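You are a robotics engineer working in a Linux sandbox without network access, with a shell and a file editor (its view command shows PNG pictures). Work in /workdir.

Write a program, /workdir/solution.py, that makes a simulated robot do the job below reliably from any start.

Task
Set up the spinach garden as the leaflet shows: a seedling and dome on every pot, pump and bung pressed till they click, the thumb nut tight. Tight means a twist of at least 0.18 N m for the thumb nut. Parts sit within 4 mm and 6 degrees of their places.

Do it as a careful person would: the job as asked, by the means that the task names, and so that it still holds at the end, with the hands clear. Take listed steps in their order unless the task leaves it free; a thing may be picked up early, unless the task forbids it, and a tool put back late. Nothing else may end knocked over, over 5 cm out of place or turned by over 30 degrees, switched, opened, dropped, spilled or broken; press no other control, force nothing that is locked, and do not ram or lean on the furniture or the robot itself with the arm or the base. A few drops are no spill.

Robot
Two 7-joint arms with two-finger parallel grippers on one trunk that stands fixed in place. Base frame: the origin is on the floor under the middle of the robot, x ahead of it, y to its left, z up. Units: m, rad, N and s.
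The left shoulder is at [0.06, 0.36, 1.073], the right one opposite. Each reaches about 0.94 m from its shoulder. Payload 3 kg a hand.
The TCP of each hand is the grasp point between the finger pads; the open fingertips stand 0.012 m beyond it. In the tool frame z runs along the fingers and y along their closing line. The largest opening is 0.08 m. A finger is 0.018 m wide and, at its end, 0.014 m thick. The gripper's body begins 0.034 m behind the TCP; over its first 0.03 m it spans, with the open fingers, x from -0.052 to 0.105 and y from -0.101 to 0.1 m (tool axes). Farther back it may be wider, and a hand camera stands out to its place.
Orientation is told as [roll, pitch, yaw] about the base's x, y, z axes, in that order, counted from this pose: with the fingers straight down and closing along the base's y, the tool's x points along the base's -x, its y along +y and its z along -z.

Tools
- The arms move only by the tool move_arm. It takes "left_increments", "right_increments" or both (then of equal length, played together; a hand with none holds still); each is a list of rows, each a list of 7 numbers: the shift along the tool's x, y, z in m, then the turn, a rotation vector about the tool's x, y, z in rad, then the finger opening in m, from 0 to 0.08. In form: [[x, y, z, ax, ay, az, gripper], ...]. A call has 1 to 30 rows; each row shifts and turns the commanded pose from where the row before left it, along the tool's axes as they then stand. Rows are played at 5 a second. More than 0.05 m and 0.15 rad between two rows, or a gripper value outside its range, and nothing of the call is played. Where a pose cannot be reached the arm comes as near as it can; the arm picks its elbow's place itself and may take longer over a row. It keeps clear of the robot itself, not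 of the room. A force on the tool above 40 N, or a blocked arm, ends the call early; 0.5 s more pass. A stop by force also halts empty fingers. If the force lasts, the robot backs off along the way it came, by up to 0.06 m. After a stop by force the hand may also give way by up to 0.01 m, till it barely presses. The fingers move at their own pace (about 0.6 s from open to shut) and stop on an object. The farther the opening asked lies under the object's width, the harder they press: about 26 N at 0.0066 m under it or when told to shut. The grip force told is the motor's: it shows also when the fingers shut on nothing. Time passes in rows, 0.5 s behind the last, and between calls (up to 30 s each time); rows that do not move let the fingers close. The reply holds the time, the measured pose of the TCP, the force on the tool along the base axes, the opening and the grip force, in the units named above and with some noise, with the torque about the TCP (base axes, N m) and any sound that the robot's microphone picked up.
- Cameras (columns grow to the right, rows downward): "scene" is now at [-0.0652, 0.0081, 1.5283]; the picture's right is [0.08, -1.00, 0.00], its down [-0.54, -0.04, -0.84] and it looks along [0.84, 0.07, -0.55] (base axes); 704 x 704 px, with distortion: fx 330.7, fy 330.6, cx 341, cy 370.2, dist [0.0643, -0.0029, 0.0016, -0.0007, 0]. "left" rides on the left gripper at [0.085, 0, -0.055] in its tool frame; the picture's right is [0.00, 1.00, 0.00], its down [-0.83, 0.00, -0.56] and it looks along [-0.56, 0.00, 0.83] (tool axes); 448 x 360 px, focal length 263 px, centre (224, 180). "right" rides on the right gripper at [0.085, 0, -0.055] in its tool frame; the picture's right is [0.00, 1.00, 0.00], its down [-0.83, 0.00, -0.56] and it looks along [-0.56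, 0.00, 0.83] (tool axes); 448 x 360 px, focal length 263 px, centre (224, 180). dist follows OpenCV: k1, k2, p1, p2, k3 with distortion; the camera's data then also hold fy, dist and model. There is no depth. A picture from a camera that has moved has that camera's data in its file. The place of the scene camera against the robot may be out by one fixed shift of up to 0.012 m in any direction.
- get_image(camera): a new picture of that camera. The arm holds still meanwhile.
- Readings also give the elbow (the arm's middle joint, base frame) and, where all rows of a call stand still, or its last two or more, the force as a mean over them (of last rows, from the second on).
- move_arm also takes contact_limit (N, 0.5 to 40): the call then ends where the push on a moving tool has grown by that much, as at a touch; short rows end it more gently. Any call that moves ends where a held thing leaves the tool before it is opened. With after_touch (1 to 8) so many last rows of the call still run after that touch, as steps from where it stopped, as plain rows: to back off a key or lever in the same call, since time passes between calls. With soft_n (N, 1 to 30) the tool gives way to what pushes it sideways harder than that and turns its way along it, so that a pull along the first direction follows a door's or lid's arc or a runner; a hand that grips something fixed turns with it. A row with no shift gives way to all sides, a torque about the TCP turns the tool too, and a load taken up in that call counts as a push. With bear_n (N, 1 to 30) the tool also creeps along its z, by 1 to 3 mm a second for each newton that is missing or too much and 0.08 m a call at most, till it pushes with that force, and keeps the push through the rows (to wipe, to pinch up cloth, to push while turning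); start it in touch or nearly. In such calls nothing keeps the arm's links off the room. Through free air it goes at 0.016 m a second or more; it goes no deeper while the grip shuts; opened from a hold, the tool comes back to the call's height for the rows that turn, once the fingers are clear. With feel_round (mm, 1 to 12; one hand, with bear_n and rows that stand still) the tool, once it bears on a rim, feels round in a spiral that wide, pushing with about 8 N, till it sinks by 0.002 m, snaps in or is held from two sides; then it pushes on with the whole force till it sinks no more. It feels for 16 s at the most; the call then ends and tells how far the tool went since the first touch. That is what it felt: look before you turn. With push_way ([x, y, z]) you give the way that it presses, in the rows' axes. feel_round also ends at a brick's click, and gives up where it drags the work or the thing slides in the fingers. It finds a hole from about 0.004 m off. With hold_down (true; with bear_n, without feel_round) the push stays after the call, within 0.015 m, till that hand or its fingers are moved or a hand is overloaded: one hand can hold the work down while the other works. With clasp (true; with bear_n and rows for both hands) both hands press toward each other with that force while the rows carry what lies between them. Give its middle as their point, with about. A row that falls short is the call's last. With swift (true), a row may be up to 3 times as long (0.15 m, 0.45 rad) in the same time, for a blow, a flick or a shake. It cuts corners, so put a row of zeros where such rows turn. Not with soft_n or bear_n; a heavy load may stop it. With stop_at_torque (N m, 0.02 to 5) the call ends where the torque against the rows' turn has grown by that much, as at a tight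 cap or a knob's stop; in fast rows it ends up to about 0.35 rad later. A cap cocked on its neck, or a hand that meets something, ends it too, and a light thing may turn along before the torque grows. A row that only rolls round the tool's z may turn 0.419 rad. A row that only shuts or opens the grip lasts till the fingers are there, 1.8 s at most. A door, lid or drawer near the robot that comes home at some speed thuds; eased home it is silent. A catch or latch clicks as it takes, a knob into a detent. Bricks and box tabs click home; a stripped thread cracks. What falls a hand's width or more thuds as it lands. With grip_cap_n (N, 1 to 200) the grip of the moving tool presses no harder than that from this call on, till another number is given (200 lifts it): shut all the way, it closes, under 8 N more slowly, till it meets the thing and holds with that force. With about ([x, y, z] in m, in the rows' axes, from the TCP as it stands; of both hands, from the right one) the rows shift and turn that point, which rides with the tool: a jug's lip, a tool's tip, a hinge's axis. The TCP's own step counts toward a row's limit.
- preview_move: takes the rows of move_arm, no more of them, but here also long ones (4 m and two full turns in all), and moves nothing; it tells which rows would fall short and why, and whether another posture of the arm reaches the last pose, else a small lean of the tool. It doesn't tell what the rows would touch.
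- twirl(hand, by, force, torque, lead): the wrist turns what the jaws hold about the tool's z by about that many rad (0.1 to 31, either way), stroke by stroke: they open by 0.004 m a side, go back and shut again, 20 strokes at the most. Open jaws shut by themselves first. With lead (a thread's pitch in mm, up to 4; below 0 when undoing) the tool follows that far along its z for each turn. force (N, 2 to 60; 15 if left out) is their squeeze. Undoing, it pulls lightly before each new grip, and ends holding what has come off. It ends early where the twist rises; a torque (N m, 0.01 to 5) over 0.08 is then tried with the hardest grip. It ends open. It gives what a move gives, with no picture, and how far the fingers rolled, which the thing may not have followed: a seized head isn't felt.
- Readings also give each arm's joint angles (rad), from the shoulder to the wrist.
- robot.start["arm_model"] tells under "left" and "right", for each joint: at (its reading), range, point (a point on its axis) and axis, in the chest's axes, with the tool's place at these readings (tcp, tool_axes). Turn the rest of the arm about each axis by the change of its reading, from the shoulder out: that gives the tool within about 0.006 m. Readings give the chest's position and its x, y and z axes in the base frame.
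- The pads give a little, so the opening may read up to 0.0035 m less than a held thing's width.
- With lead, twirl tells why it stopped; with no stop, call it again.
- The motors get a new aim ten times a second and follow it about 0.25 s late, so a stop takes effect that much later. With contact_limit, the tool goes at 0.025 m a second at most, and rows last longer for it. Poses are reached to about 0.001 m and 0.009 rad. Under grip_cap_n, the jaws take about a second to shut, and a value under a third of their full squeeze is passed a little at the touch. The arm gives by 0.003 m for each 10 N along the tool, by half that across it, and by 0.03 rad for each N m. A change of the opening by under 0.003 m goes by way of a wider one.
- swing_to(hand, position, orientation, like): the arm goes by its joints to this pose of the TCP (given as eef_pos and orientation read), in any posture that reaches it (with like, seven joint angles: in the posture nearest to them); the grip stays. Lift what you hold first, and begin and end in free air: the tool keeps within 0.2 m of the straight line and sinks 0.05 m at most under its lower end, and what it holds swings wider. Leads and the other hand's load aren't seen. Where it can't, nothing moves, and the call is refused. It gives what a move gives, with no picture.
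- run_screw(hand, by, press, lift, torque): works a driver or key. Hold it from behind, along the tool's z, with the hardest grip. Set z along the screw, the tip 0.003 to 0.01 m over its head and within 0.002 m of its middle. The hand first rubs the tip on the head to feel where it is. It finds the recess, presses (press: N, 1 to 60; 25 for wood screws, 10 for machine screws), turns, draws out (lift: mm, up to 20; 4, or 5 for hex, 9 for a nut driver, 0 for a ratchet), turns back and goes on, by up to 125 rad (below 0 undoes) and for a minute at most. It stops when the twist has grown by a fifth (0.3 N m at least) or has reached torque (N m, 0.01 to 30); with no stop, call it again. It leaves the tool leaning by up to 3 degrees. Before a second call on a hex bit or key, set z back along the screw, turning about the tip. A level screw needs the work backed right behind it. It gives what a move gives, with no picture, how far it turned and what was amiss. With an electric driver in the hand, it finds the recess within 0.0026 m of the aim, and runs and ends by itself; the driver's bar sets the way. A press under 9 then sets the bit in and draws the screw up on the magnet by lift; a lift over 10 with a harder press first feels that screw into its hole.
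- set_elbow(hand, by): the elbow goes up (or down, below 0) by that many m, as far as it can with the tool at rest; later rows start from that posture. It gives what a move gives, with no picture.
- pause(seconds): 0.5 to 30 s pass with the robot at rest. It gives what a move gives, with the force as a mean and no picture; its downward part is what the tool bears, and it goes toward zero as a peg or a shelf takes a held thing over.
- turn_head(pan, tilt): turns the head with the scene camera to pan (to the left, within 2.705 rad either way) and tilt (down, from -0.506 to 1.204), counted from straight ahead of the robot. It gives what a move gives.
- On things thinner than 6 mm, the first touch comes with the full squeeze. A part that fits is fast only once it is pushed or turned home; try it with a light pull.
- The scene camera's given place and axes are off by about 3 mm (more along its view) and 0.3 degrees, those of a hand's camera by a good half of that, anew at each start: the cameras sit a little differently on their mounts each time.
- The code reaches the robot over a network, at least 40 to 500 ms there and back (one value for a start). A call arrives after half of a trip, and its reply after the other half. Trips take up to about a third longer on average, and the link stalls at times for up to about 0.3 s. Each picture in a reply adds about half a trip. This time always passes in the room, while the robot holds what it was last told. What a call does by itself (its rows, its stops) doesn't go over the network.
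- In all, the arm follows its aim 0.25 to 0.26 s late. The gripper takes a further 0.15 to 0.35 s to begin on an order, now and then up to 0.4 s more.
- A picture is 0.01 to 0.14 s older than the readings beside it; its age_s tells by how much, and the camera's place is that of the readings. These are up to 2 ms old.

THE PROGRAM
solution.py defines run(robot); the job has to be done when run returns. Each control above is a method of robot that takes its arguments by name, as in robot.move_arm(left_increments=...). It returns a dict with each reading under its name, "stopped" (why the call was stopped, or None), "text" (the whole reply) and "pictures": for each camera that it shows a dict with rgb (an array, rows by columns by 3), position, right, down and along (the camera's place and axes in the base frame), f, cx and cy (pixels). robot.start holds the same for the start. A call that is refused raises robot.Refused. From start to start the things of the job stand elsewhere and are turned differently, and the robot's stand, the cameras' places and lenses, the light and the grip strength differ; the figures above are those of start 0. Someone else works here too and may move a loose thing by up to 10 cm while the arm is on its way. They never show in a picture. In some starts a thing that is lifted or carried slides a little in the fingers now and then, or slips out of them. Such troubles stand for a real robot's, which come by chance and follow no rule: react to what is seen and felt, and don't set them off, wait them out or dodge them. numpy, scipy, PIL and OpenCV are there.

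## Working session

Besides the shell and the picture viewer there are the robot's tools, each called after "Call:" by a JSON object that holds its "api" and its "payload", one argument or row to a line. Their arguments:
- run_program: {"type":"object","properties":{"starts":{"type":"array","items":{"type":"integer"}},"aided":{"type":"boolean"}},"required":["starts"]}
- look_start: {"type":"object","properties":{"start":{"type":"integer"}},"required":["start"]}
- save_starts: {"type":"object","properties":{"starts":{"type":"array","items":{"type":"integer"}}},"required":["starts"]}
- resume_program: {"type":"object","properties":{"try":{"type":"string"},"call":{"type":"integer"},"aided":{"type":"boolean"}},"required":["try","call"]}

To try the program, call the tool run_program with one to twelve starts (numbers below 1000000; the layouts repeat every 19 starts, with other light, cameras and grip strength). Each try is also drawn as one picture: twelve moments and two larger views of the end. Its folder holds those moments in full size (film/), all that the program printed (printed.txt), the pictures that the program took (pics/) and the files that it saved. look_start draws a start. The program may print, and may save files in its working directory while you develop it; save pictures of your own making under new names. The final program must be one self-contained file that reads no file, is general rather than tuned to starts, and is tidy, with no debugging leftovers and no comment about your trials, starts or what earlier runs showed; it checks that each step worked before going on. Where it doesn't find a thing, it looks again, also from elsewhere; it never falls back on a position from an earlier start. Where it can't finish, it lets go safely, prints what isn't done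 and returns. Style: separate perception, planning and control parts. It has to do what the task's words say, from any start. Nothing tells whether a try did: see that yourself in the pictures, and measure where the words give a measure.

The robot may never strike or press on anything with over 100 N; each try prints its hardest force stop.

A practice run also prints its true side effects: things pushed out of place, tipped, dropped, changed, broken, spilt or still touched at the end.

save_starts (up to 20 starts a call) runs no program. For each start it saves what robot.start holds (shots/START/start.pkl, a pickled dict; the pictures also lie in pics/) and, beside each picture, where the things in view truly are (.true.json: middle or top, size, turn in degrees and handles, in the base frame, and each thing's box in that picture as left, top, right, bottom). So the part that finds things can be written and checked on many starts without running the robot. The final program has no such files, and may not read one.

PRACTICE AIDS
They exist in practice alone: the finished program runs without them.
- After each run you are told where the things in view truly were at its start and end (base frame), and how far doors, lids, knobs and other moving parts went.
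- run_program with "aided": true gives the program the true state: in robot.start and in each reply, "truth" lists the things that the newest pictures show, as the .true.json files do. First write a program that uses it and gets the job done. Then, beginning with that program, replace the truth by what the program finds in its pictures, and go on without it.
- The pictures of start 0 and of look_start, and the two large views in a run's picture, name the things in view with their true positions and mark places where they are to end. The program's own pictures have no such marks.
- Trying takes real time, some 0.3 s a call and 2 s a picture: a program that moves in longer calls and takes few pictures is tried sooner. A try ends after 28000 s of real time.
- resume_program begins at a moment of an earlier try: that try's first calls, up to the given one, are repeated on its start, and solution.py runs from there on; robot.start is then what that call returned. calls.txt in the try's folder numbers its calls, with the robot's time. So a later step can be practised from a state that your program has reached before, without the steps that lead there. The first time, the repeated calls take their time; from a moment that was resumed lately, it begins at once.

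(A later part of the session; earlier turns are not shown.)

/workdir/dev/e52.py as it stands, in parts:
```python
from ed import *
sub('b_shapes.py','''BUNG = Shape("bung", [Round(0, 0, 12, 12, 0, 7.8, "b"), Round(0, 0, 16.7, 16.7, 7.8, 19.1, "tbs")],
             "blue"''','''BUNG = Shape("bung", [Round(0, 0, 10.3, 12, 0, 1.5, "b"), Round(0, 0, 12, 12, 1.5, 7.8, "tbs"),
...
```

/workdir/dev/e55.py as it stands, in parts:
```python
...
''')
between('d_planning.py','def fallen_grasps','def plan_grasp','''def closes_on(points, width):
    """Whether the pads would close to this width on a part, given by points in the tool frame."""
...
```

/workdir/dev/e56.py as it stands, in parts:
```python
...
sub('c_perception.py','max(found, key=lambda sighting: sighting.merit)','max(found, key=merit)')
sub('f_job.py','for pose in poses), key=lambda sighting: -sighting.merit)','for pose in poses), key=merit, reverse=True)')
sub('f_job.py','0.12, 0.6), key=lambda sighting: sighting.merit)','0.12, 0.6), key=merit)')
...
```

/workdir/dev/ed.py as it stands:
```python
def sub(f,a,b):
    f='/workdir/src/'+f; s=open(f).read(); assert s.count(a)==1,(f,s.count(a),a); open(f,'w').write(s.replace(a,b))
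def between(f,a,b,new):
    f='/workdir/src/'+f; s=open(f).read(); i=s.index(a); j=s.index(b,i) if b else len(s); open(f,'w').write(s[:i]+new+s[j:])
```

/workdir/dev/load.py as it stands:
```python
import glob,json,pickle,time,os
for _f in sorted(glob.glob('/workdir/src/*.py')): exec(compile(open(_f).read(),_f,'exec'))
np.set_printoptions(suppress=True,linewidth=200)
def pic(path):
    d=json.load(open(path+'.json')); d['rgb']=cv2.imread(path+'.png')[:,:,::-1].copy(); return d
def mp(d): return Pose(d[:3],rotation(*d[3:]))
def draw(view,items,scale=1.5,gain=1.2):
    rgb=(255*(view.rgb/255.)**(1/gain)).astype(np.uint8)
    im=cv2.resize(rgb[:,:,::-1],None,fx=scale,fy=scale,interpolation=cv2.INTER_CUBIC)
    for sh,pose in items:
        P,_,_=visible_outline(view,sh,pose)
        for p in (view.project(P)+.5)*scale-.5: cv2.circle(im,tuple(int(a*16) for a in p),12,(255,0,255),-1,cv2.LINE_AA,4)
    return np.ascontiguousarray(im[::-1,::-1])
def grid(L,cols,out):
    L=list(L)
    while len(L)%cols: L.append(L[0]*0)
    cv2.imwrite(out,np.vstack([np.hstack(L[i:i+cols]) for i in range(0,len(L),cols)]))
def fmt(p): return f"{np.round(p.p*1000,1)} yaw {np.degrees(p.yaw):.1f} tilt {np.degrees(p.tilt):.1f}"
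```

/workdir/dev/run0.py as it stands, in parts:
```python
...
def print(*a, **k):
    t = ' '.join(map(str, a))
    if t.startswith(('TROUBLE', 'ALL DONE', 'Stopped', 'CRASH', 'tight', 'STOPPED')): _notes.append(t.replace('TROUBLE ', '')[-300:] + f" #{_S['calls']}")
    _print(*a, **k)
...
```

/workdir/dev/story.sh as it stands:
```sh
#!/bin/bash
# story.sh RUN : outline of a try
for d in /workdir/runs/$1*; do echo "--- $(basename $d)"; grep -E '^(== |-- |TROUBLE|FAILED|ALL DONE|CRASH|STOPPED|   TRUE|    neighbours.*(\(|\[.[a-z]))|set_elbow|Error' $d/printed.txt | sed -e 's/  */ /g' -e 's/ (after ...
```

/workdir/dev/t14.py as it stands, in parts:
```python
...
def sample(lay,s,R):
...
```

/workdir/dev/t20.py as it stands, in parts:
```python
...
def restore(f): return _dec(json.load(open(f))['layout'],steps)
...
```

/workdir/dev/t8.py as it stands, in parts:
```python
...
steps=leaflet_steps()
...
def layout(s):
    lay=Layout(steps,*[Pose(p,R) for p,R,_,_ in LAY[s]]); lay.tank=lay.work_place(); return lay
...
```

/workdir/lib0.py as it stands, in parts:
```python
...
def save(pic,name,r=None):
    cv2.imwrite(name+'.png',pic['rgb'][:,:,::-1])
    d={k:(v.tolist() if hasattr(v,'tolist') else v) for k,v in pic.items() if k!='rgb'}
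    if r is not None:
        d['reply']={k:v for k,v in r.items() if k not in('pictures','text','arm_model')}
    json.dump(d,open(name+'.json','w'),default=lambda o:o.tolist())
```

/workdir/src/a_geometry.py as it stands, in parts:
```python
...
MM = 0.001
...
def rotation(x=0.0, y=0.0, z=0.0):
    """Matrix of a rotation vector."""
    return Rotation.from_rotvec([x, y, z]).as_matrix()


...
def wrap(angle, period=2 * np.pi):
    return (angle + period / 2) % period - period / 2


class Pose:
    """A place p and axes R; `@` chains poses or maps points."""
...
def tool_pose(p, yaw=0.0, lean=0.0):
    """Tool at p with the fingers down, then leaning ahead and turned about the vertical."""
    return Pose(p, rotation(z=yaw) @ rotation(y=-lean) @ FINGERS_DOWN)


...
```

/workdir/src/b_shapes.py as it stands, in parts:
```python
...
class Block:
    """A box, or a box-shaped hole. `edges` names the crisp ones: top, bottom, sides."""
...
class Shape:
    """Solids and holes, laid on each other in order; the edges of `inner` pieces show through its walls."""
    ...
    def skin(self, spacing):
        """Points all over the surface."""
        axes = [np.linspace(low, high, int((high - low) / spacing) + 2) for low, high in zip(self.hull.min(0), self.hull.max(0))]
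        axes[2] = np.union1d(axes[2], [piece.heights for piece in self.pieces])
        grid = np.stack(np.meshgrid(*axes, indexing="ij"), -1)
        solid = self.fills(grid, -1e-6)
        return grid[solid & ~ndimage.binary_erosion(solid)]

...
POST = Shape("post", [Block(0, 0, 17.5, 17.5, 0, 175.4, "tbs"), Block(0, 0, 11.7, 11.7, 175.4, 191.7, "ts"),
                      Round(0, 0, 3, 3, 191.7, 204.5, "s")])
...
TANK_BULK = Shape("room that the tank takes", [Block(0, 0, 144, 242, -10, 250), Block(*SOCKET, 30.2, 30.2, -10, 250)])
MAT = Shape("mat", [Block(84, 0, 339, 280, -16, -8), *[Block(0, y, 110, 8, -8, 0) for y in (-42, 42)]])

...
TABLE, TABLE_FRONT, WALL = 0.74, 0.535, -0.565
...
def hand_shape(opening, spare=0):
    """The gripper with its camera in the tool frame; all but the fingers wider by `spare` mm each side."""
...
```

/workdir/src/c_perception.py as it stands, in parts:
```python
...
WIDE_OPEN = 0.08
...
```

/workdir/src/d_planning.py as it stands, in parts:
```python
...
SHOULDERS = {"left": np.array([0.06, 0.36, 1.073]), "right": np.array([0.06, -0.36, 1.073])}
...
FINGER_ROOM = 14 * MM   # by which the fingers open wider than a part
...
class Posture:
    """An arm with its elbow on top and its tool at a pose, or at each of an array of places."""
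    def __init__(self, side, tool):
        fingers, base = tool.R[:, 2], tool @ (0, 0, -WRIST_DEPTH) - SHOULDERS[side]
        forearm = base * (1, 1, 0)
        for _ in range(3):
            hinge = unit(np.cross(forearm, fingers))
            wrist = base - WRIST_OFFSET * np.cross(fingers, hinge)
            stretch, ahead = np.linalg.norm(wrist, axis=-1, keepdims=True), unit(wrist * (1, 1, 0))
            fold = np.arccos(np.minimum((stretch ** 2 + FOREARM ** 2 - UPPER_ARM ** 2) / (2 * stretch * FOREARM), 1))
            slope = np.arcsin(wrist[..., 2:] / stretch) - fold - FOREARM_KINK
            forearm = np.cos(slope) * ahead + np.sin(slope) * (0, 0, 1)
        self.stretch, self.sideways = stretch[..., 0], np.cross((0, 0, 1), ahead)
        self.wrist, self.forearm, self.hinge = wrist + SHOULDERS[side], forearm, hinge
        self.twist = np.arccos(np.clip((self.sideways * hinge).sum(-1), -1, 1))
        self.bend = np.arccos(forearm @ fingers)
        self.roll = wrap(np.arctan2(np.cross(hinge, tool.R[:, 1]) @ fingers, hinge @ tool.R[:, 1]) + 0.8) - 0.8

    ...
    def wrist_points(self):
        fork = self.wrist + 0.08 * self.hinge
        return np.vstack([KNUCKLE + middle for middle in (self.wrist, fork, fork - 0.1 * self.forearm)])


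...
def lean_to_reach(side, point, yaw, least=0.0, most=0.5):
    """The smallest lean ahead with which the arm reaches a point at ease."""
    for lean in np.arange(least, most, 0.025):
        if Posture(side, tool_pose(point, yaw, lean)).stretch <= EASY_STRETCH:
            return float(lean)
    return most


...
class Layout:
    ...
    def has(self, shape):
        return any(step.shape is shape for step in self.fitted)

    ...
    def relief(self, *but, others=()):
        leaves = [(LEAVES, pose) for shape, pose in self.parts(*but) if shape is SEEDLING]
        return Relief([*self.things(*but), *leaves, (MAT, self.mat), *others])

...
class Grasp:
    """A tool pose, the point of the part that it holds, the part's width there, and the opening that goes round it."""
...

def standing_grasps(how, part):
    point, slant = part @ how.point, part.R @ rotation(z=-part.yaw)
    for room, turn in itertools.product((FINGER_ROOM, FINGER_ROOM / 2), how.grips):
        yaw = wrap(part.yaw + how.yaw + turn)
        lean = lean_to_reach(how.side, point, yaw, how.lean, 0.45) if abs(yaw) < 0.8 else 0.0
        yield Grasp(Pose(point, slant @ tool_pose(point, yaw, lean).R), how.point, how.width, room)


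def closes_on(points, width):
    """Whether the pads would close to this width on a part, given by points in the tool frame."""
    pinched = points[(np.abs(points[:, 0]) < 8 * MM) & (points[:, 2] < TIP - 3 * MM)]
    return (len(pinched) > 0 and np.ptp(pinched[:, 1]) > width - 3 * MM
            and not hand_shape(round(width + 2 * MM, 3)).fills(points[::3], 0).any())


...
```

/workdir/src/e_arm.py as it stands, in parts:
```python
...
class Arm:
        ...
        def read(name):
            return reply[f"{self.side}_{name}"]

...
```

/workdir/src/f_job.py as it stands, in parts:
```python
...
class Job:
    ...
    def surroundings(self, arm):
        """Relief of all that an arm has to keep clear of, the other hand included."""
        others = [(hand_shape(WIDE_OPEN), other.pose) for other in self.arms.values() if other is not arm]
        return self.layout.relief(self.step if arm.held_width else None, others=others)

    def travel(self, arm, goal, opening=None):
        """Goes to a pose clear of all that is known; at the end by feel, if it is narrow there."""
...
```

View /workdir/tmp/a.png

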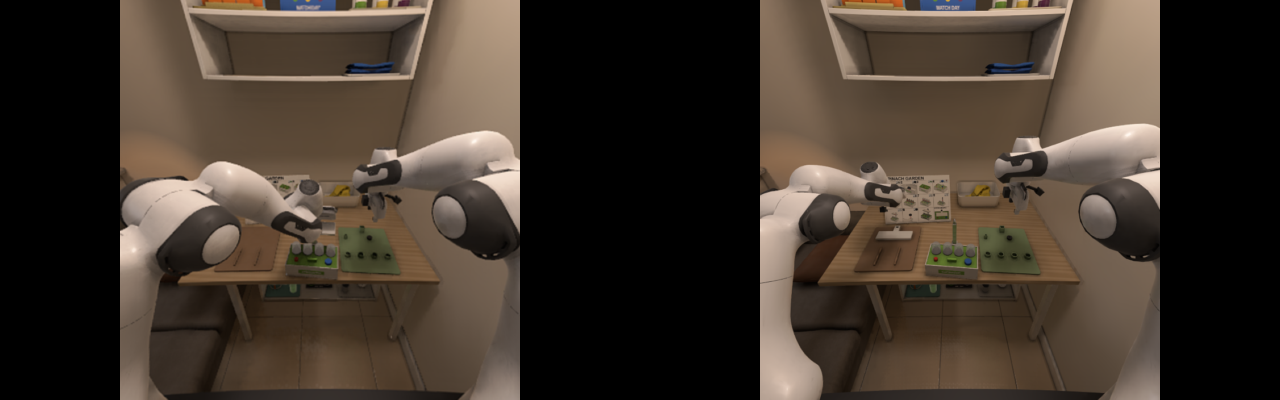

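```bash
cd /workdir; cat dev/cov.sh; cat dev/t14.py; cat dev/t20.py; cat dev/ed.py; bash dev/story.sh 043_start11 170 | tail -22
```

```text
#!/bin/bash
# cov.sh N [names]
cd /workdir/dev; (timeout 560 python3 t14.py 1 $1 $2 > ../tmp/c1.txt &  timeout 560 python3 t14.py 2 $1 $2 > ../tmp/c2.txt; wait); sort ../tmp/c1.txt ../tmp/c2.txt > ../tmp/c.txt
awk '{c[$1" "$2]++; k[$1]; t++; if($2~/^ok/) g++} END{for(p in k){s=p":"; n=asorti(c,o); for(i=1;i<=n;i++){split(o[i],a," "); if(a[1]==p) s=s" "a[2]"="c[o[i]]}; print s}; print g"/"t}' ../tmp/c.txt 2>/dev/null || cut -d' ' -f1,2 ../tmp/c.txt | uniq -c | awk '{s[$2]=s[$2]" "$3"="$1; t+=$1; if($3~/^ok/) g+=$1} END{for(p in s) print p":"s[p]; print g"/"t}'
# coverage of fallen-part recovery (geometry only)
from t8 import *
import collections,warnings; warnings.simplefilter('ignore')
rng=np.random.default_rng(int(sys.argv[1])); N=int(sys.argv[2]); res=collections.Counter(); bad=[]
names=sys.argv[3].split(',') if sys.argv[3:] else None
def state(n,s):
    lay=layout(n)
    for o in steps[:steps.index(s)]: del lay.loose[o]; lay.fitted.append(o)
    return lay
def sample(lay,s,R):
    h=s.handling; part=lay.loose[s]; G=plan_grasp(s,part,R); grip=squared_grip(h,G.point,G.tool,part)
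    seat,_=plan_seating(h,lay.tank@s.seat,grip,G.opening,R)
    way=plan_way(h.side,G.tool.moved(z=.015),seat.moved(z=h.hover)@grip.inverse(),G.opening,grip@s.shape.skin(4*MM),R,TABLE+TRAY_LEVEL+h.top+TIP+3*MM)
    P=np.array([w@grip.p for w in way]); L=np.r_[0,np.cumsum(np.linalg.norm(np.diff(P,axis=0),axis=1))]
    for _ in range(3000):
        u=rng.random()*L[-1]; p0=np.array([np.interp(u,L,P[:,k]) for k in range(3)]); H=max(0,-R.depths(p0[None])[0])
        topple=1 if s.shape in (STICK,POST) else .8 if s.shape is SEEDLING else .1 if H<.025 else .6
        kind='up' if rng.random()>topple else 'down' if s.shape in (POT,DOME,BUNG,NUT) and rng.random()<(.5 if s.shape in (BUNG,NUT) else .1) else 'lying'
        att=np.eye(3) if kind=='up' else rotation(y=np.pi) if kind=='down' else rotation(x=QUARTER) if s.shape is PUMP and rng.random()<.5 else rotation(y=lying_tilt(s.shape))
        for _ in range(30):
            p=p0+rng.normal(0,.008+.3*H+.012*(kind!='up'),3); A=rotation(z=rng.uniform(-np.pi,np.pi) if kind!='up' else rng.normal(0,.3))@att
            pose=Pose(p-A@s.shape.middle,A).at_height(TABLE); pts=pose@s.shape.skin(3*MM); d=R.depths(pts); pose=pose.moved(z=d.max()); pts[:,2]+=d.max()
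            low=pts[pts[:,2]<pts[:,2].min()+2*MM]
            if (R.depths(low)>-3*MM).mean()>.8 and min(abs(pts[:,2].min()-TABLE-k*MM) for k in (0,8,74))<1.5*MM and p[0]>.55 and R.depths(pose@s.shape.middle[None])[0]>-(pose@s.shape.middle)[2]+pts[:,2].min()-9*MM: return pose,kind
def solve(lay,s,R):
    h=s.handling; log=[]; W=lay.with_tank(lay.tank); RW=R
    def blocked(L):
        R=L.relief(s); G=plan_grasp(s,L.loose[s],R)
        return (1e6 if G is None else awkwardness(h.side,G.tool,G.opening,R)[1]),G,R
    for k in range(5):
        part=lay.loose[s]; b,G,R=blocked(lay)
        if b:
            for L in lay.roomier():
                b2,G2,R2=blocked(L)
                if b2<b/2: b,G,R,lay=b2,G2,R2,L; log.append(f"T{L.tank.p[0]:.2f}"); break
        if G is None: return 'unreachable',log
        grip=squared_grip(h,G.point,G.tool,part); log.append(f"g{np.round(tool_angles(G.tool)[:2],1)}z{G.point[2]*1000:.0f}")
        if b:
            d=R.depths(G.tool@arm_points(h.side,G.tool,G.opening)).max(); q=np.abs(lay.tank.inverse()@part@s.shape.middle)
            R2=Relief([(sh,p) for sh,p in lay.things(s) if apart(p,lay.tank)>.125 and sh is not GARDEN or sh is BARE_TRAY]); G2=plan_grasp(s,part,R2)
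            if d>=3*MM: return ('inside' if q[0]<.07 and q[1]<.12 else 'tank' if G2 and not awkwardness(h.side,G2.tool,G2.opening,R2)[1] else 'parts'),log+[f"{d*1000:.0f}mm"]
        if plan_seating(h,W.tank@s.seat,grip,G.opening,RW)[1]: return f'ok{k}',log
        try: L,pl,rest=plan_setting_down(s,G,grip,lay)
        except Trouble: return 'noroom',log
        if L is not lay: log.append(f"T{L.tank.p[0]:.2f}")
        lay=L
        log.append(f"s{np.round(tool_angles(pl@grip.inverse())[:2],1)}t{rest.tilt:.1f}@{np.round((W.tank.inverse()@rest@s.shape.middle)[:2]*100).astype(int)}"); lay.loose[s]=rest
    return 'loop',log
if __name__=='__main__':
  for i in range(N):
    c=[s for s in steps if s.shape not in (DECK,LAMP) and (not names or s.shape.name in names)]; c=c+[x for x in c if x.shape is PUMP]*3; s=c[i%len(c)]; n=int(rng.integers(19)); lay=state(n,s); R=lay.relief(s)
    pose,kind=sample(lay,s,R)
    lay.loose[s]=pose; t=time.time(); r,log=solve(lay,s,R); res[s.shape.name,r]+=1
    print(s.shape.name.split()[-1],r,n,s.number,kind,np.round((lay.tank.inverse()@pose@s.shape.middle)*1000),round(np.arctan2(pose.R[1,2],pose.R[0,2]),1),*log,f"{time.time()-t:.0f}s",flush=True)
from t8 import *
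import re
src=open('hooks.py').read()
exec(src[src.index('def _dec'):src.index('def _save')])
def restore(f): return _dec(json.load(open(f))['layout'],steps)
if __name__=='__main__':
    lay=restore('/workdir/runs/041_start7/state_bung.json'); s=steps[3]
    print('tank',fmt(lay.tank),'tray',fmt(lay.tray),[ (o.name,fmt(p)) for o,p in lay.loose.items() if apart(p,lay.home(o))>.003])
    part=Pose((.795,-.187,.7671),rotation(y=np.pi)); lay.loose[s]=part
    print([fmt(l.tank) for l in lay.roomier()],[fmt(l.tank) for l in lay.roomier(s)])
    R=lay.relief(s); G=plan_grasp(s,part,R); print(tool_angles(G.tool),G.tool.p,awkwardness('right',G.tool,G.opening,R))
    grip=squared_grip(s.handling,G.point,G.tool,part); print(list(ways_to_rest(s,G,grip)))
    t=time.time()
    try: L,pl,rest=plan_setting_down(s,G,grip,lay); print(fmt(L.tank),fmt(pl),fmt(rest),tool_angles(pl@grip.inverse()))
    except Trouble as e: print(e)
    print(time.time()-t)
def sub(f,a,b):
    f='/workdir/src/'+f; s=open(f).read(); assert s.count(a)==1,(f,s.count(a),a); open(f,'w').write(s.replace(a,b))
def between(f,a,b,new):
    f='/workdir/src/'+f; s=open(f).read(); i=s.index(a); j=s.index(b,i) if b else len(s); open(f,'w').write(s[:i]+new+s[j:])
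-- hunt #78
 neighbours [] lost ['dome 3']
-- move_tank #82 [615. -12.3 740. ] y1.2 t0.0
-- hover #94 [2.76 0. 0. ] z 22 w 33.4 part [ 740.4 -110.2 740. ] y0.7 t0.0 [False, 39, 105]
TROUBLE bung the fingers met something beside it
-- hover #99 [ 2.37 0. -0. ] z 22 w 33.4 part [ 741. -109.8 740. ] y0.7 t0.0 [False, 49, 104]
TROUBLE bung the fingers met something beside it
-- hover #104 [3.35 0. 0. ] z 22 w 33.4 part [ 740.8 -109.6 740. ] y0.7 t0.0 [False, 91, 175]
TROUBLE bung the fingers met something beside it
-- hover #109 [ 0.4 -0. -0. ] z 22 w 33.4 part [ 741.3 -109.3 740. ] y0.7 t0.0 [False, 132, 239]
TROUBLE bung the fingers met something beside it
-- hover #115 [ 1.98 0. -0. ] z 22 w 33.4 part [ 740.4 -109.5 740. ] y0.7 t0.0 [False, 148, 204]
TROUBLE bung the fingers met something beside it
-- hover #120 [-0.97 -0. 0. ] z 22 w 33.4 part [ 741. -109.9 740. ] y0.7 t0.0 [False, 145, 233]
TROUBLE bung the fingers met something beside it
-- hover #126 [-0.38 -0. -0. ] z 22 w 33.4 part [ 740.4 -109.1 740. ] y0.7 t0.0 [False, 153, 209]
TROUBLE bung the fingers met something beside it
-- hover #131 [3.74 0. 0. ] z 22 w 33.4 part [ 740.5 -109.1 740. ] y0.7 t0.0 [False, 209, 274]
TROUBLE bung the fingers met something beside it
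-- hover #137 [ 0.01 -0. -0. ] z 22 w 33.4 part [ 741. -109.1 740. ] y0.7 t0.0 [False, 224, 293]
TROUBLE bung the fingers met something beside it
FAILED t or Trouble("no grip of it suits its place")
```

```bash
cd /workdir; cat src/a_geometry.py; sed -n 1,200p dev/dry.py
```

```text
"""Sets up the spinach garden in the order of its leaflet.

The file has five parts: geometry, the shapes of the kit, perception (fitting
those shapes to the hand cameras' pictures), planning (grips, reach and ways)
and control (arm motions, and the job that strings them together).
Units are m, rad and N; sizes of shapes are written in mm.
"""
import contextlib
import copy
import functools
import itertools
import re

import cv2
import numpy as np
from scipy import ndimage
from scipy.spatial.transform import Rotation

MM = 0.001
QUARTER = np.pi / 2


class Trouble(Exception):
    """A step did not work out."""


# =============================================================================
# Geometry
# =============================================================================

def rotation(x=0.0, y=0.0, z=0.0):
    """Matrix of a rotation vector."""
    return Rotation.from_rotvec([x, y, z]).as_matrix()


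def rotation_vector(matrix):
    return Rotation.from_matrix(matrix).as_rotvec()


def unit(vectors):
    return vectors / np.linalg.norm(vectors, axis=-1, keepdims=True)


def wrap(angle, period=2 * np.pi):
    return (angle + period / 2) % period - period / 2


class Pose:
    """A place p and axes R; `@` chains poses or maps points."""

    def __init__(self, p=(0, 0, 0), R=None):
        self.p = np.array(p, float)
        self.R = np.eye(3) if R is None else R

    def __matmul__(self, other):
        if isinstance(other, Pose):
            return Pose(self.R @ other.p + self.p, self.R @ other.R)
        return np.asarray(other, float) @ self.R.T + self.p

    def inverse(self):
        return Pose(-self.R.T @ self.p, self.R.T)

    def moved(self, x=0.0, y=0.0, z=0.0):
        return Pose(self.p + [x, y, z], self.R)

    def at_height(self, z):
        return Pose([self.p[0], self.p[1], z], self.R)

    def nudged(self, step, frame):
        """Shifted by step[:3] and turned by step[3:] in the frame's axes, about its origin."""
        turn = rotation(*(frame.R @ step[3:]))
        return Pose(frame.p + turn @ (self.p - frame.p) + frame.R @ step[:3], turn @ self.R)

    @property
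    def yaw(self):
        return float(np.arctan2(self.R[1, 0] - self.R[0, 1], self.R[0, 0] + self.R[1, 1]))

    @property
    def tilt(self):
        return float(np.arccos(np.clip(self.R[2, 2], -1, 1)))


def upright(x=0.0, y=0.0, z=0.0, yaw=0.0):
    return Pose([x, y, z], rotation(z=yaw))


def turn_between(a, b):
    return float(np.linalg.norm(rotation_vector(a.R.T @ b.R)))


def apart(a, b):
    """Level distance between two poses."""
    return float(np.hypot(*(a.p - b.p)[:2]))


FINGERS_DOWN = np.diag([-1.0, 1.0, -1.0])


def tool_pose(p, yaw=0.0, lean=0.0):
    """Tool at p with the fingers down, then leaning ahead and turned about the vertical."""
    return Pose(p, rotation(z=yaw) @ rotation(y=-lean) @ FINGERS_DOWN)


def tool_angles(tool):
    """Heading, pitch and roll of a tool; the heading is counted so that the wrists never pass its jump."""
    yaw, pitch, roll = Rotation.from_matrix(tool.R @ FINGERS_DOWN).as_euler("ZYX")
    return np.array([wrap(yaw - 0.9) + 0.9, pitch, roll])


def heading(tool):
    return float(tool_angles(tool)[0])


def turning(start, goal, share):
    """The tool's axes a share of the way through a turn."""
    angles = (1 - share) * tool_angles(start) + share * tool_angles(goal)
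    return Rotation.from_euler("ZYX", angles).as_matrix() @ FINGERS_DOWN
"""Kinematic dry run of the whole job: dry.py LAYOUTS SEEDS [move|drop]"""
exec(open("load.py").read())
import sys
LAY=pickle.load(open('lay.pkl','rb'))
class Fake:
    class Refused(Exception): pass
    def __init__(s,n):
        s.start=pickle.load(open(f'/workdir/shots/{n}/start.pkl','rb')); s.r=dict(s.start,left_gripper_force=30,right_gripper_force=30); s.calls=0; s.notes=[]
    def move_arm(s,**k):
        side='left' if 'left_increments' in k else 'right'; job=s.job; arm=job.arms[side]; at=arm.aim; s.calls+=1
        rel=job.layout.relief(job.step,others=[(hand_shape(WIDE_OPEN),o.pose) for o in job.arms.values() if o is not arm]); worst=(0,); 
        where=next((f.name for f in reversed(__import__('traceback').extract_stack()) if 'f_job' in f.filename and f.name!='travel'),'')
        for row in k[side+'_increments']:
            nxt=at@Pose(row[:3],rotation(*row[3:6])); P=Posture(side,nxt)
            if P.stretch>.7165: s.note(f'REACH {where} {P.stretch:.3f} {np.round(nxt.p,3)}')
            elif not P.is_sound(.72): s.note(f'posture {where} tw{P.twist:.1f} b{P.bend:.2f} r{P.roll:.1f}')
            w=row[6] or arm.held_width or .03; pts=arm_points(side,nxt,w)
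            if (nxt@pts)[:,1].min()<WALL-.02: s.note(f'WALL {where}')
            d=rel.depths(nxt@pts).max()
            if arm.held_width and job.grip and where in('carry','set_down','park') and 'contact_limit' not in k and w<.08: d=max(d,rel.depths(nxt@job.grip@job.step.shape.hull).max())
            if d>worst[0] and where not in ('move_tank',): worst=(d,nxt.p)
            at=nxt
        if worst[0]>.001 and where not in ('press_home','tighten','turn_stroke'): s.note(f'HIT {where} {worst[0]*1000:.0f}')
        s.r[side+'_eef_pos']=at.p; s.r[side+'_orientation']=Rotation.from_matrix(at.R@FINGERS_DOWN).as_euler('xyz')
        if row[6]: s.r[side+'_gripper_width']=row[6]
        s.r[side+'_elbow']=SHOULDERS[side]; return s.r
    def note(s,t):
        t=f"{s.job.step.name if s.job.step else '-'}: {t}"
        if not s.notes or s.notes[-1].split()[:4]!=t.split()[:4]: s.notes.append(t)
class V:
    def __init__(s,t): s.tool=t
Arm.look=lambda a: V(a.pose)
def _grasp(a,w,squeeze=0): a.opening=0.; a.held_width=a.width=w; a.robot.r[a.side+'_gripper_width']=w
Arm.grasp=_grasp
_desc=Arm.descend
def _d(a,*legs,limit=3.):
    if limit==2: _desc(a,(legs[-1][0]+.025,.01)); return True
    return _desc(a,*[(h,.01) for h,_ in legs])
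Arm.descend=_d
def _ph(job,step,floor): a=job.arms[step.handling.side]; _desc(a,(floor,.02)); a.clicked=True; return True
Job.press_home=_ph
def _ts(job,arm):
    arm.roll(heading(arm.pose)-NUT_STROKE[1],.15); job.n=getattr(job,'n',0)+1; return job.n>1
Job.turn_stroke=_ts; Job.square_lamp=lambda j,a:None
Imprint=lambda *a: None; Job.check_grip=lambda *a: False; Job.update_tank=lambda *a,**k: 0.; Job.sits=lambda *a: True
Job.find_lamp=lambda *a: Sighting(Pose()); Job.pot_offset=lambda *a: np.zeros(3)
TRUE={}
def locate(view,shape,guess,covers=()):
    t=TRUE.get('p'); return Sighting(guess,1,1) if t is None else Sighting(guess,0,1)
locate_astray=lambda v,o,shape,pose,c: locate(v,shape,pose)
def _hunt(job,step):
    last=job.layout.loose[step]; arm=job.arms[step.handling.side]
    v=[job.overview(arm,(last.p+(job.last_held or last).p)/2,y) for y in (0.,QUARTER,-1.2)[:TRUE['views']]]
    job.layout.loose[step]=TRUE.pop('p'); job.overviews=v
Job.hunt=_hunt
_print=print
def print(*a):
    if a[0]=='TROUBLE': R.notes.append(' '.join(map(str,a)))
def moved(job,step,rng):
    lay=job.layout; rel=lay.relief(step)
    for _ in range(300):
        a=rng.uniform(0,6.3); p=lay.loose[step].moved(*rng.uniform(.045,.095)*np.array([np.cos(a),np.sin(a)])); pts=p@step.shape.skin(4*MM)
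        d=rel.depths(pts,True)
        if d.max()<MM and np.abs(rel.depths(pts[pts[:,2]<pts[:,2].min()+MM])).mean()<(6*MM if step.shape is DECK else MM) and pts[:,0].min()>TABLE_FRONT: return p
_complete=Job.complete
def _c(job,step):
    TRUE.clear()
    if MODE=='move' and rng.random()<.35 and step.shape not in (POST,STICK,SEEDLING): TRUE.update(p=moved(job,step,rng),views=rng.choice([1,1,3]))
    return _complete(job,step)
Job.complete=_c
lo,_,hi=sys.argv[1].partition('-'); MODE=(sys.argv+[''])[3]
for n in range(int(lo),int(hi or lo)+1):
  for seed in range(int(sys.argv[2])):
    rng=np.random.default_rng(seed*100+n); R=Fake(n); job=R.job=Job(R); t=time.time()
    job.survey=lambda: setattr(job,'layout',Layout(job.steps,*[Pose(p,r) for p,r,_,_ in LAY[n]]))
    try: job.work()
    except Trouble as e: R.notes.append(f'STOP {job.step.name} {e}')
    _print(n,seed,R.calls,f'{time.time()-t:.0f}s','; '.join(R.notes)[:700],flush=True)
```

```bash
cd /workdir; cp -r src src_old6; bash dev/cov.sh 130; grep -v ' ok' tmp/c.txt | cut -c1-150 | head -50
```

```text
bung: ok0=6 ok1=1 ok2=6 tank=1
nut: ok0=2 ok1=5 tank=5
seedling: inside=5 ok0=16 ok2=25 parts=3 tank=5
pump: noroom=1 ok0=20 ok1=5 ok2=19 parts=4 tank=1
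pot: loop=2 ok0=45 ok1=7 ok2=2
dome: ok0=25 ok1=20 tank=3
stick: ok0=3 ok1=9 parts=1 tank=1
post: ok1=12
228/260
bung tank 2 0 down [ 103. -129.   10.] -1.4 T0.61 g[1.8 0. ]z9 25mm 3s
dome tank 12 0 lying [110. -36.  19.] -2.5 T0.61 g[3.8 0. ]z12 16mm 1s
dome tank 15 0 lying [105.  96.  19.] 0.0 g[3.2 0.3]z24 32mm 0s
dome tank 2 0 lying [164.  53.  19.] 1.9 T0.61 g[ 0.4 -0.5]z25 57mm 1s
nut tank 1 0 up [131. -19.   8.] 0.0 T0.61 g[3. 0.]z17 55mm 0s
nut tank 10 0 up [ 129. -165.   16.] 0.0 T0.83 g[0.8 0. ]z17 7mm 0s
nut tank 11 0 down [174.   2.   8.] -1.8 g[ 0.8 -0.2]z5 118mm 1s
nut tank 18 0 up [ 95. -91.   8.] 0.0 T0.61 g[2.6 0. ]z17 53mm 0s
nut tank 2 0 down [212. -82.   8.] -2.6 g[ 1.  -0.4]z5 61mm 2s
pot loop 4 2 down [  -6. -319.   31.] 2.5 g[0.  0.3]z12 s[0.8 0.3]t3.1@[ -2 -32] g[0.  0.3]z12 s[0.8 0.3]t3.1@[ -2 -32] g[0.  0.3]z12 s[0.8 0.3]t3.1@[
pot loop 6 2 down [ -10. -168.   30.] -2.9 g[2. 0.]z12 s[0.8 0. ]t3.1@[ -1 -32] g[0.  0.3]z12 s[0.8 0.3]t3.1@[ -1 -32] g[0.  0.3]z12 s[0.8 0.3]t3.1@[ 
pump noroom 18 0 lying [ 237. -360.   23.] -0.5 g[-2.   0.8]z22 1s
pump parts 13 0 lying [ 257. -185.   28.] -0.8 g[4.  0.8]z15 107mm 1s
pump parts 3 0 lying [ 210. -192.   23.] 0.6 g[2.2 0.6]z15 19mm 1s
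pump parts 7 0 lying [ 138. -156.   28.] 2.6 g[2.6 0.3]z15 6mm 1s
pump parts 8 0 lying [ 207. -191.   23.] -2.7 g[3.6 0.3]z25 136mm 1s
pump tank 15 0 lying [118. -87.  15.] -2.7 g[-1.2  0.8]z15 17mm 0s
seedling inside 12 2 lying [ 44. -47.  86.] 1.0 g[1.  0.3]z30 3mm 0s
seedling inside 13 0 lying [ 52. -32.  86.] -1.9 g[-1.9  0.6]z14 5mm 0s
seedling inside 16 0 lying [51. 49. 86.] -1.7 g[1.5 0. ]z46 6mm 0s
seedling inside 3 0 lying [51. 70. 86.] -2.1 g[ 1.1 -0.2]z14 8mm 0s
seedling inside 4 2 lying [-17.  24.  86.] -1.0 g[-1.  0.]z14 13mm 0s
seedling parts 12 2 lying [  39. -219.   20.] 0.1 T0.84 g[0.1 0. ]z46 10mm 0s
seedling parts 16 2 lying [  70. -156.   20.] -0.8 g[2.3 0. ]z46 9mm 1s
seedling parts 8 3 lying [  66. -296.   20.] 1.7 g[1.7 0. ]z30 6mm 1s
seedling tank 0 0 lying [131. -41.  12.] -2.0 g[1.2 0. ]z46 34mm 0s
seedling tank 1 1 lying [ 102. -103.   12.] -2.7 T0.61 g[ 3.6 -0.2]z14 24mm 0s
seedling tank 15 0 lying [139. -10.  12.] -1.8 g[ 1.3 -0.2]z46 40mm 0s
seedling tank 7 0 lying [138. -93.  12.] 1.7 T0.61 g[-1.5  0.6]z14 21mm 0s
seedling tank 8 1 lying [  85. -121.   12.] -2.2 g[1.  0.3]z14 71mm 0s
stick parts 9 0 lying [116.  44.   7.] 1.8 T0.61 g[3.4 0.3]z32 36mm 1s
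stick tank 5 0 lying [179. -39.   7.] -0.1 T0.61 g[-0.1 -0.4]z57 33mm 0s
```

```bash
cd /workdir/dev; cat > t21.py <<'E'
from t20 import *
lay=restore('/workdir/runs/043_start5/state_lamp.json'); print(fmt(lay.tank)); post=lay.tank@steps[-3].seat; print(fmt(post))
for p,lean,yaw in (((.8255,.0763,.8095),.222,0),((.8773,.1041,.8009),.546,-.08),((.8785,.1027,.8),.546,-.08),((.8445,.1223,.822),.246,-.056),((.8432,.1209,.761),.248,-.064)):
    t=tool_pose(p,yaw,lean); P=Posture('left',t)
    pts=post@POST.hull
    def d(c): return round(np.linalg.norm(pts-c,axis=1).min()*1000)
    print(np.round(P.wrist*1000),np.round(P.forearm,2),np.round(P.hinge,2),'wrist',d(P.wrist),[d(P.wrist-k*P.forearm) for k in (.05,.1,.15,.2)], 'mirror',d(P.wrist-.08*P.hinge),d(P.wrist-.08*P.hinge-.1*P.forearm))
    top=pts[pts[:,2].argmax()]-P.wrist; print('   top in wrist frame',np.round(np.array([top@P.forearm,top@P.hinge,top@np.cross(P.forearm,P.hinge)])*1000))
E
python3 t21.py; cat t8.py | head -20
```

```text
[617.9  12.7 740. ] yaw -0.4 tilt 0.0
[704.9  12.  766. ] yaw -0.4 tilt 0.0
[702. 113. 994.] [ 0.78 -0.3  -0.54] [0.41 0.91 0.09] wrist 101 [131, 170, 214, 260] mirror 46 144
   top in wrist frame [ 45. -90.  12.]
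[706. 157. 937.] [ 0.75 -0.24 -0.62] [0.45 0.86 0.23] wrist 136 [153, 181, 217, 256] mirror 72 142
   top in wrist frame [  13. -115.   90.]
[707. 156. 936.] [ 0.75 -0.24 -0.61] [0.45 0.86 0.23] wrist 135 [151, 180, 215, 255] mirror 70 140
   top in wrist frame [  11. -114.   89.]
[ 714.  156. 1002.] [ 0.8  -0.25 -0.55] [0.34 0.94 0.07] wrist 145 [167, 200, 238, 280] mirror 73 155
   top in wrist frame [  46. -137.    4.]
[713. 155. 941.] [ 0.77 -0.24 -0.59] [0.35 0.93 0.07] wrist 135 [151, 179, 214, 254] mirror 61 131
   top in wrist frame [  11. -132.   57.]
from load import *
import sys
steps=leaflet_steps()
LAY={}
if os.path.exists('lay.pkl'): LAY=pickle.load(open('lay.pkl','rb'))
else:
  for s in range(19):
    st=pickle.load(open(f'/workdir/shots/{s}/start.pkl','rb')); V={h:View(st['pictures'][h],.08,mount_from_fingers(st['pictures'][h],.08) or Pose()) for h in ('left','right')}
    P=[search(V[h],sh,g,.18,t)[0] for sh,h,g,t in ((TANK,"left",upright(.8,0,TABLE),.6),(TRAY,"right",upright(.66,-.3,.748),.3),(DECK,"left",upright(.72,.3,.756),.35))]
    LAY[s]=[(p.pose.p,p.pose.R,p.match,p.in_view) for p in P]
  pickle.dump(LAY,open('lay.pkl','wb'))
def layout(s):
    lay=Layout(steps,*[Pose(p,R) for p,R,_,_ in LAY[s]]); lay.tank=lay.work_place(); return lay
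if __name__=='__main__':
 for n in range(19):
  lay=layout(n); out=[]
  for s in steps:
    h=s.handling; part=lay.loose[s]; R=lay.relief(s); g=plan_grasp(s,part,R); G=g; g=G.tool; grip=squared_grip(h,G.point,g,part)
    seat,ok=plan_seating(h,lay.tank@s.seat,grip,G.opening,R); tool=seat@grip.inverse()
    a=awkwardness(h.side,g,G.opening,R)[:2]; t1=wrap(heading(g)-part.yaw-h.yaw); t2=wrap(seat.yaw-lay.tank.yaw)
```

```bash
cd /workdir; python3 -c "
from PIL import Image
a=Image.open('runs/043_start5/film/11_1135s.png').crop((120,120,520,290)).resize((1200,510),Image.LANCZOS);b=Image.open('runs/043_start5/film/10_1042s.png').crop((120,120,520,290)).resize((1200,510),Image.LANCZOS)
im=Image.new('RGB',(1200,1020));im.paste(b,(0,0));im.paste(a,(0,510));im.save('tmp/a.png')"; grep -n "^ *53[4-8]\b\|^ *456\b" runs/043_start5/calls.txt | cut -c1-300
```

```text
456:456 997.6 s move_arm
534:534 1098.2 s get_image
535:535 1099.2 s move_arm
536:536 1102.9 s move_arm
537:537 1104.0 s move_arm
538:538 1105.3 s move_arm
```

View /workdir/tmp/a.png

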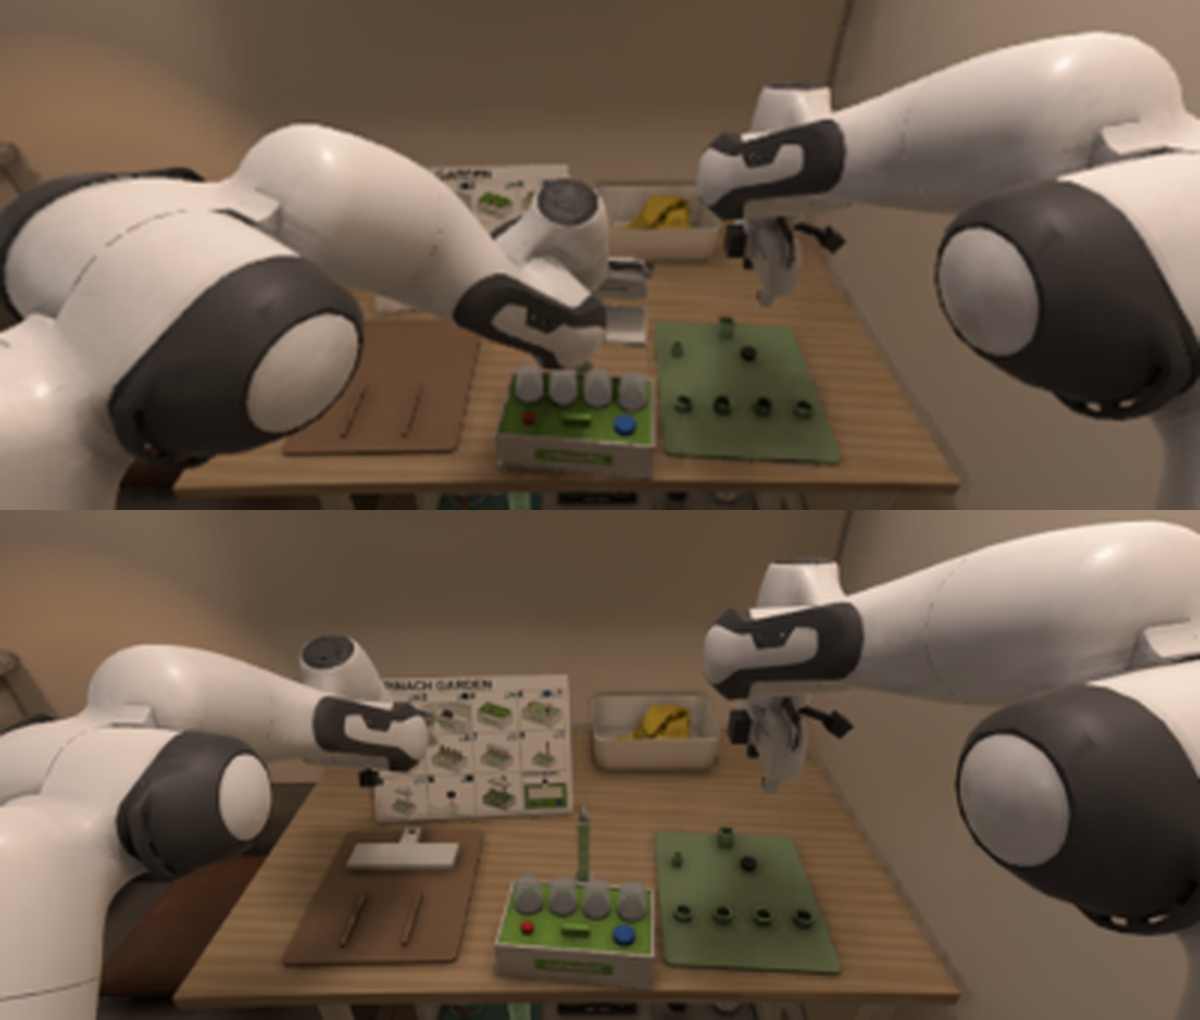

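```bash
cd /workdir/dev; cat > e57.py <<'E'
from ed import *
sub('d_planning.py','''        self.wrist, self.forearm, self.hinge = wrist + SHOULDERS[side], forearm, hinge
''','''        self.wrist, self.forearm = wrist + SHOULDERS[side], forearm
        self.inward = hinge if side == "right" else -hinge
''')
sub('d_planning.py','''        fork = self.wrist + 0.08 * self.hinge
''','''        """Points of the wrist, and of the forearm's fork that holds it from the inner side."""
        fork = self.wrist + 0.08 * self.inward
''')
between('d_planning.py','def standing_grasps','def closes_on','''def standing_grasps(how, part):
    """Grasps of a standing part: from above, or else leaning away from what is in the way."""
    point, slant = part @ how.point, part.R @ rotation(z=-part.yaw)
    for more, room, turn in itertools.product((0, 0.3, -0.3), (FINGER_ROOM, FINGER_ROOM / 2), how.grips):
        yaw = wrap(part.yaw + how.yaw + turn)
        lean = more + (lean_to_reach(how.side, point, yaw, how.lean, 0.45) if abs(yaw) < 0.8 else 0.0)
        yield Grasp(Pose(point, slant @ tool_pose(point, yaw, lean).R), how.point, how.width, room)


''')
sub('b_shapes.py','''MAT = Shape(''','''BACKYARD = Shape("room behind the post, where no hand gets down", [Block(200, 0, 200, 300, 220, 230)])
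MAT = Shape(''')
sub('f_job.py','''        """Relief of all that an arm has to keep clear of, the other hand included."""
        others = [(hand_shape(WIDE_OPEN), other.pose) for other in self.arms.values() if other is not arm]
''','''        """Relief of all that an arm has to keep clear of, the other hand included."""
        others = [(hand_shape(WIDE_OPEN), other.pose) for other in self.arms.values() if other is not arm]
        if arm.held_width and self.layout.has(POST):
            others.append((BACKYARD, self.layout.tank))
''')
E
python3 e57.py; grep -n "hinge" ../src/*.py; cd ..; cp tmp/c.txt tmp/c_base.txt; bash dev/cov.sh 130; grep -v ' ok' tmp/c.txt | cut -c1-110 | head -50; cat dev/t12.py
```

```text
../src/d_planning.py:23:            hinge = unit(np.cross(forearm, fingers))
../src/d_planning.py:24:            wrist = base - WRIST_OFFSET * np.cross(fingers, hinge)
../src/d_planning.py:31:        self.inward = hinge if side == "right" else -hinge
../src/d_planning.py:32:        self.twist = np.arccos(np.clip((self.sideways * hinge).sum(-1), -1, 1))
../src/d_planning.py:34:        self.roll = wrap(np.arctan2(np.cross(hinge, tool.R[:, 1]) @ fingers, hinge @ tool.R[:, 1]) + 0.8) - 0.8
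bung: ok0=6 ok1=1 ok2=6 tank=1
nut: ok0=3 ok1=5 tank=4
seedling: inside=5 ok0=15 ok1=1 ok2=25 parts=3 tank=5
pump: noroom=1 ok0=20 ok1=6 ok2=18 parts=4 tank=1
pot: loop=2 ok0=45 ok1=7 ok2=2
dome: ok0=25 ok1=20 tank=3
stick: ok0=3 ok1=9 parts=1 tank=1
post: ok1=12
229/260
bung tank 2 0 down [ 103. -129.   10.] -1.4 T0.61 g[1.8 0. ]z9 25mm 2s
dome tank 12 0 lying [110. -36.  19.] -2.5 T0.61 g[3.8 0. ]z12 16mm 1s
dome tank 15 0 lying [105.  96.  19.] 0.0 g[3.2 0.3]z24 32mm 0s
dome tank 2 0 lying [164.  53.  19.] 1.9 T0.61 g[ 0.4 -0.5]z25 57mm 1s
nut tank 1 0 up [131. -19.   8.] 0.0 T0.61 g[-1.1  0.3]z17 42mm 1s
nut tank 11 0 down [174.   2.   8.] -1.8 g[ 0.8 -0.2]z5 118mm 1s
nut tank 18 0 up [ 95. -91.   8.] 0.0 T0.61 g[ 2.6 -0.3]z17 15mm 1s
nut tank 2 0 down [212. -82.   8.] -2.6 g[ 1.  -0.4]z5 61mm 2s
pot loop 4 2 down [  -6. -319.   31.] 2.5 g[0.  0.3]z12 s[0.8 0.3]t3.1@[ -2 -32] g[0.  0.3]z12 s[0.8 0.3]t3.1@
pot loop 6 2 down [ -10. -168.   30.] -2.9 g[2. 0.]z12 s[0.8 0. ]t3.1@[ -1 -32] g[0.  0.3]z12 s[0.8 0.3]t3.1@[
pump noroom 18 0 lying [ 237. -360.   23.] -0.5 g[-2.   0.8]z22 1s
pump parts 13 0 lying [ 257. -185.   28.] -0.8 g[4.  0.8]z15 107mm 1s
pump parts 3 0 lying [ 210. -192.   23.] 0.6 g[2.2 0.6]z15 19mm 1s
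pump parts 7 0 lying [ 138. -156.   28.] 2.6 g[2.6 0.3]z15 6mm 1s
pump parts 8 0 lying [ 207. -191.   23.] -2.7 g[3.6 0.3]z25 136mm 1s
pump tank 15 0 lying [118. -87.  15.] -2.7 g[-1.2  0.8]z15 17mm 0s
seedling inside 12 2 lying [ 44. -47.  86.] 1.0 g[1.  0.3]z30 3mm 0s
seedling inside 13 0 lying [ 52. -32.  86.] -1.9 g[-1.9  0.6]z14 5mm 0s
seedling inside 16 0 lying [51. 49. 86.] -1.7 g[1.5 0. ]z46 6mm 0s
seedling inside 3 0 lying [51. 70. 86.] -2.1 g[ 1.1 -0.2]z14 8mm 0s
seedling inside 4 2 lying [-17.  24.  86.] -1.0 g[-1.  0.]z14 13mm 0s
seedling parts 12 2 lying [  39. -219.   20.] 0.1 T0.84 g[0.1 0. ]z46 10mm 1s
seedling parts 16 2 lying [  70. -156.   20.] -0.8 g[2.3 0. ]z46 9mm 1s
seedling parts 8 3 lying [  66. -296.   20.] 1.7 g[1.7 0. ]z30 6mm 1s
seedling tank 0 0 lying [131. -41.  12.] -2.0 g[1.2 0. ]z46 34mm 0s
seedling tank 1 1 lying [ 102. -103.   12.] -2.7 T0.61 g[ 3.6 -0.2]z14 24mm 1s
seedling tank 15 0 lying [139. -10.  12.] -1.8 g[ 1.3 -0.2]z46 40mm 0s
seedling tank 7 0 lying [138. -93.  12.] 1.7 T0.61 g[-1.5  0.6]z14 21mm 0s
seedling tank 8 1 lying [  85. -121.   12.] -2.2 g[1.  0.3]z14 71mm 0s
stick parts 9 0 lying [116.  44.   7.] 1.8 T0.61 g[3.4 0.3]z32 36mm 1s
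stick tank 5 0 lying [179. -39.   7.] -0.1 T0.61 g[-0.1 -0.4]z57 33mm 0s
from t8 import *
import warnings; warnings.simplefilter('ignore')
lay=layout(int(sys.argv[1])); ims=[]
for step in steps:
    how=step.handling; rel=lay.relief(step); part=lay.loose[step]
    G=plan_grasp(step,part,rel); g=G.tool; grip=g.inverse()@part
    seat,ok=plan_seating(how,lay.tank@step.seat,grip,G.opening,rel); goal=seat.moved(z=how.hover)@grip.inverse()
    way=plan_way(how.side,g.moved(z=.015),goal,G.opening,grip@step.shape.skin(4*MM),rel,TABLE+TRAY_LEVEL+how.top+TIP+.003)
    P=np.array([w@grip.p for w in way])
    if os.environ.get("V"): print(step.name,np.round((P[:,2]-TABLE)*1000).astype(int).tolist())
    im=cv2.cvtColor(np.clip((rel.exact-TABLE)*2000+40,0,255).astype(np.uint8),8)
    c=((P[:,:2]-rel.CORNER)/rel.CELL).astype(np.int32)
    for a,z in zip(c,-rel.depths(P)): cv2.circle(im,(int(a[1]),int(a[0])),3,(0,255,0) if z<.03 else (0,200,255) if z<.06 else (0,0,255),-1)
    im=im[110:320,170:500][::-1,::-1].copy(); cv2.putText(im,step.name,(3,14),0,.5,(0,255,255))
    if step.shape not in (DECK,LAMP) and step.name!='pot 2': ims.append(im)
    del lay.loose[step]; lay.fitted.append(step)
grid([cv2.resize(i,None,fx=.9,fy=.9) for i in ims],4,'/workdir/tmp/a.png')
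```

```bash
cd /workdir/dev; python3 - <<'E'
s=open('t14.py').read()
s=s.replace("grip@s.shape.skin(4*MM),R,TABLE","grip@s.shape.skin(4*MM),lay.relief(s,others=YARD(lay)),TABLE")
s=s.replace("def sample(","LOW=Shape('low',[Block(170,0,200,242,30,35)])\ndef YARD(lay): return [(BACKYARD,lay.tank)] if lay.has(POST) else [(LOW,lay.tank)]*bool(os.environ.get('LOW'))\ndef sample(")
open('t14.py','w').write(s)
E
cd ..; bash dev/cov.sh 150 "seedling,dome,thumb nut"; sed -i 's/t14.py 1 $1 $2/t14.py 1 $1 "$2"/; s/t14.py 2 $1 $2/t14.py 2 $1 "$2"/' dev/cov.sh; cat dev/cov.sh | cut -c1-200
```

```text
seedling: ok0=31 ok1=3 ok2=84 parts=19 tank=11 unreachable=4
dome: ok0=78 ok1=62 tank=8
258/300
#!/bin/bash
# cov.sh N [names]
cd /workdir/dev; (timeout 560 python3 t14.py 1 $1 "$2" > ../tmp/c1.txt &  timeout 560 python3 t14.py 2 $1 "$2" > ../tmp/c2.txt; wait); sort ../tmp/c1.txt ../tmp/c2.txt > ../tmp/c.txt
awk '{c[$1" "$2]++; k[$1]; t++; if($2~/^ok/) g++} END{for(p in k){s=p":"; n=asorti(c,o); for(i=1;i<=n;i++){split(o[i],a," "); if(a[1]==p) s=s" "a[2]"="c[o[i]]}; print s}; print g"/"t}' ../tmp/c.txt 2>
```

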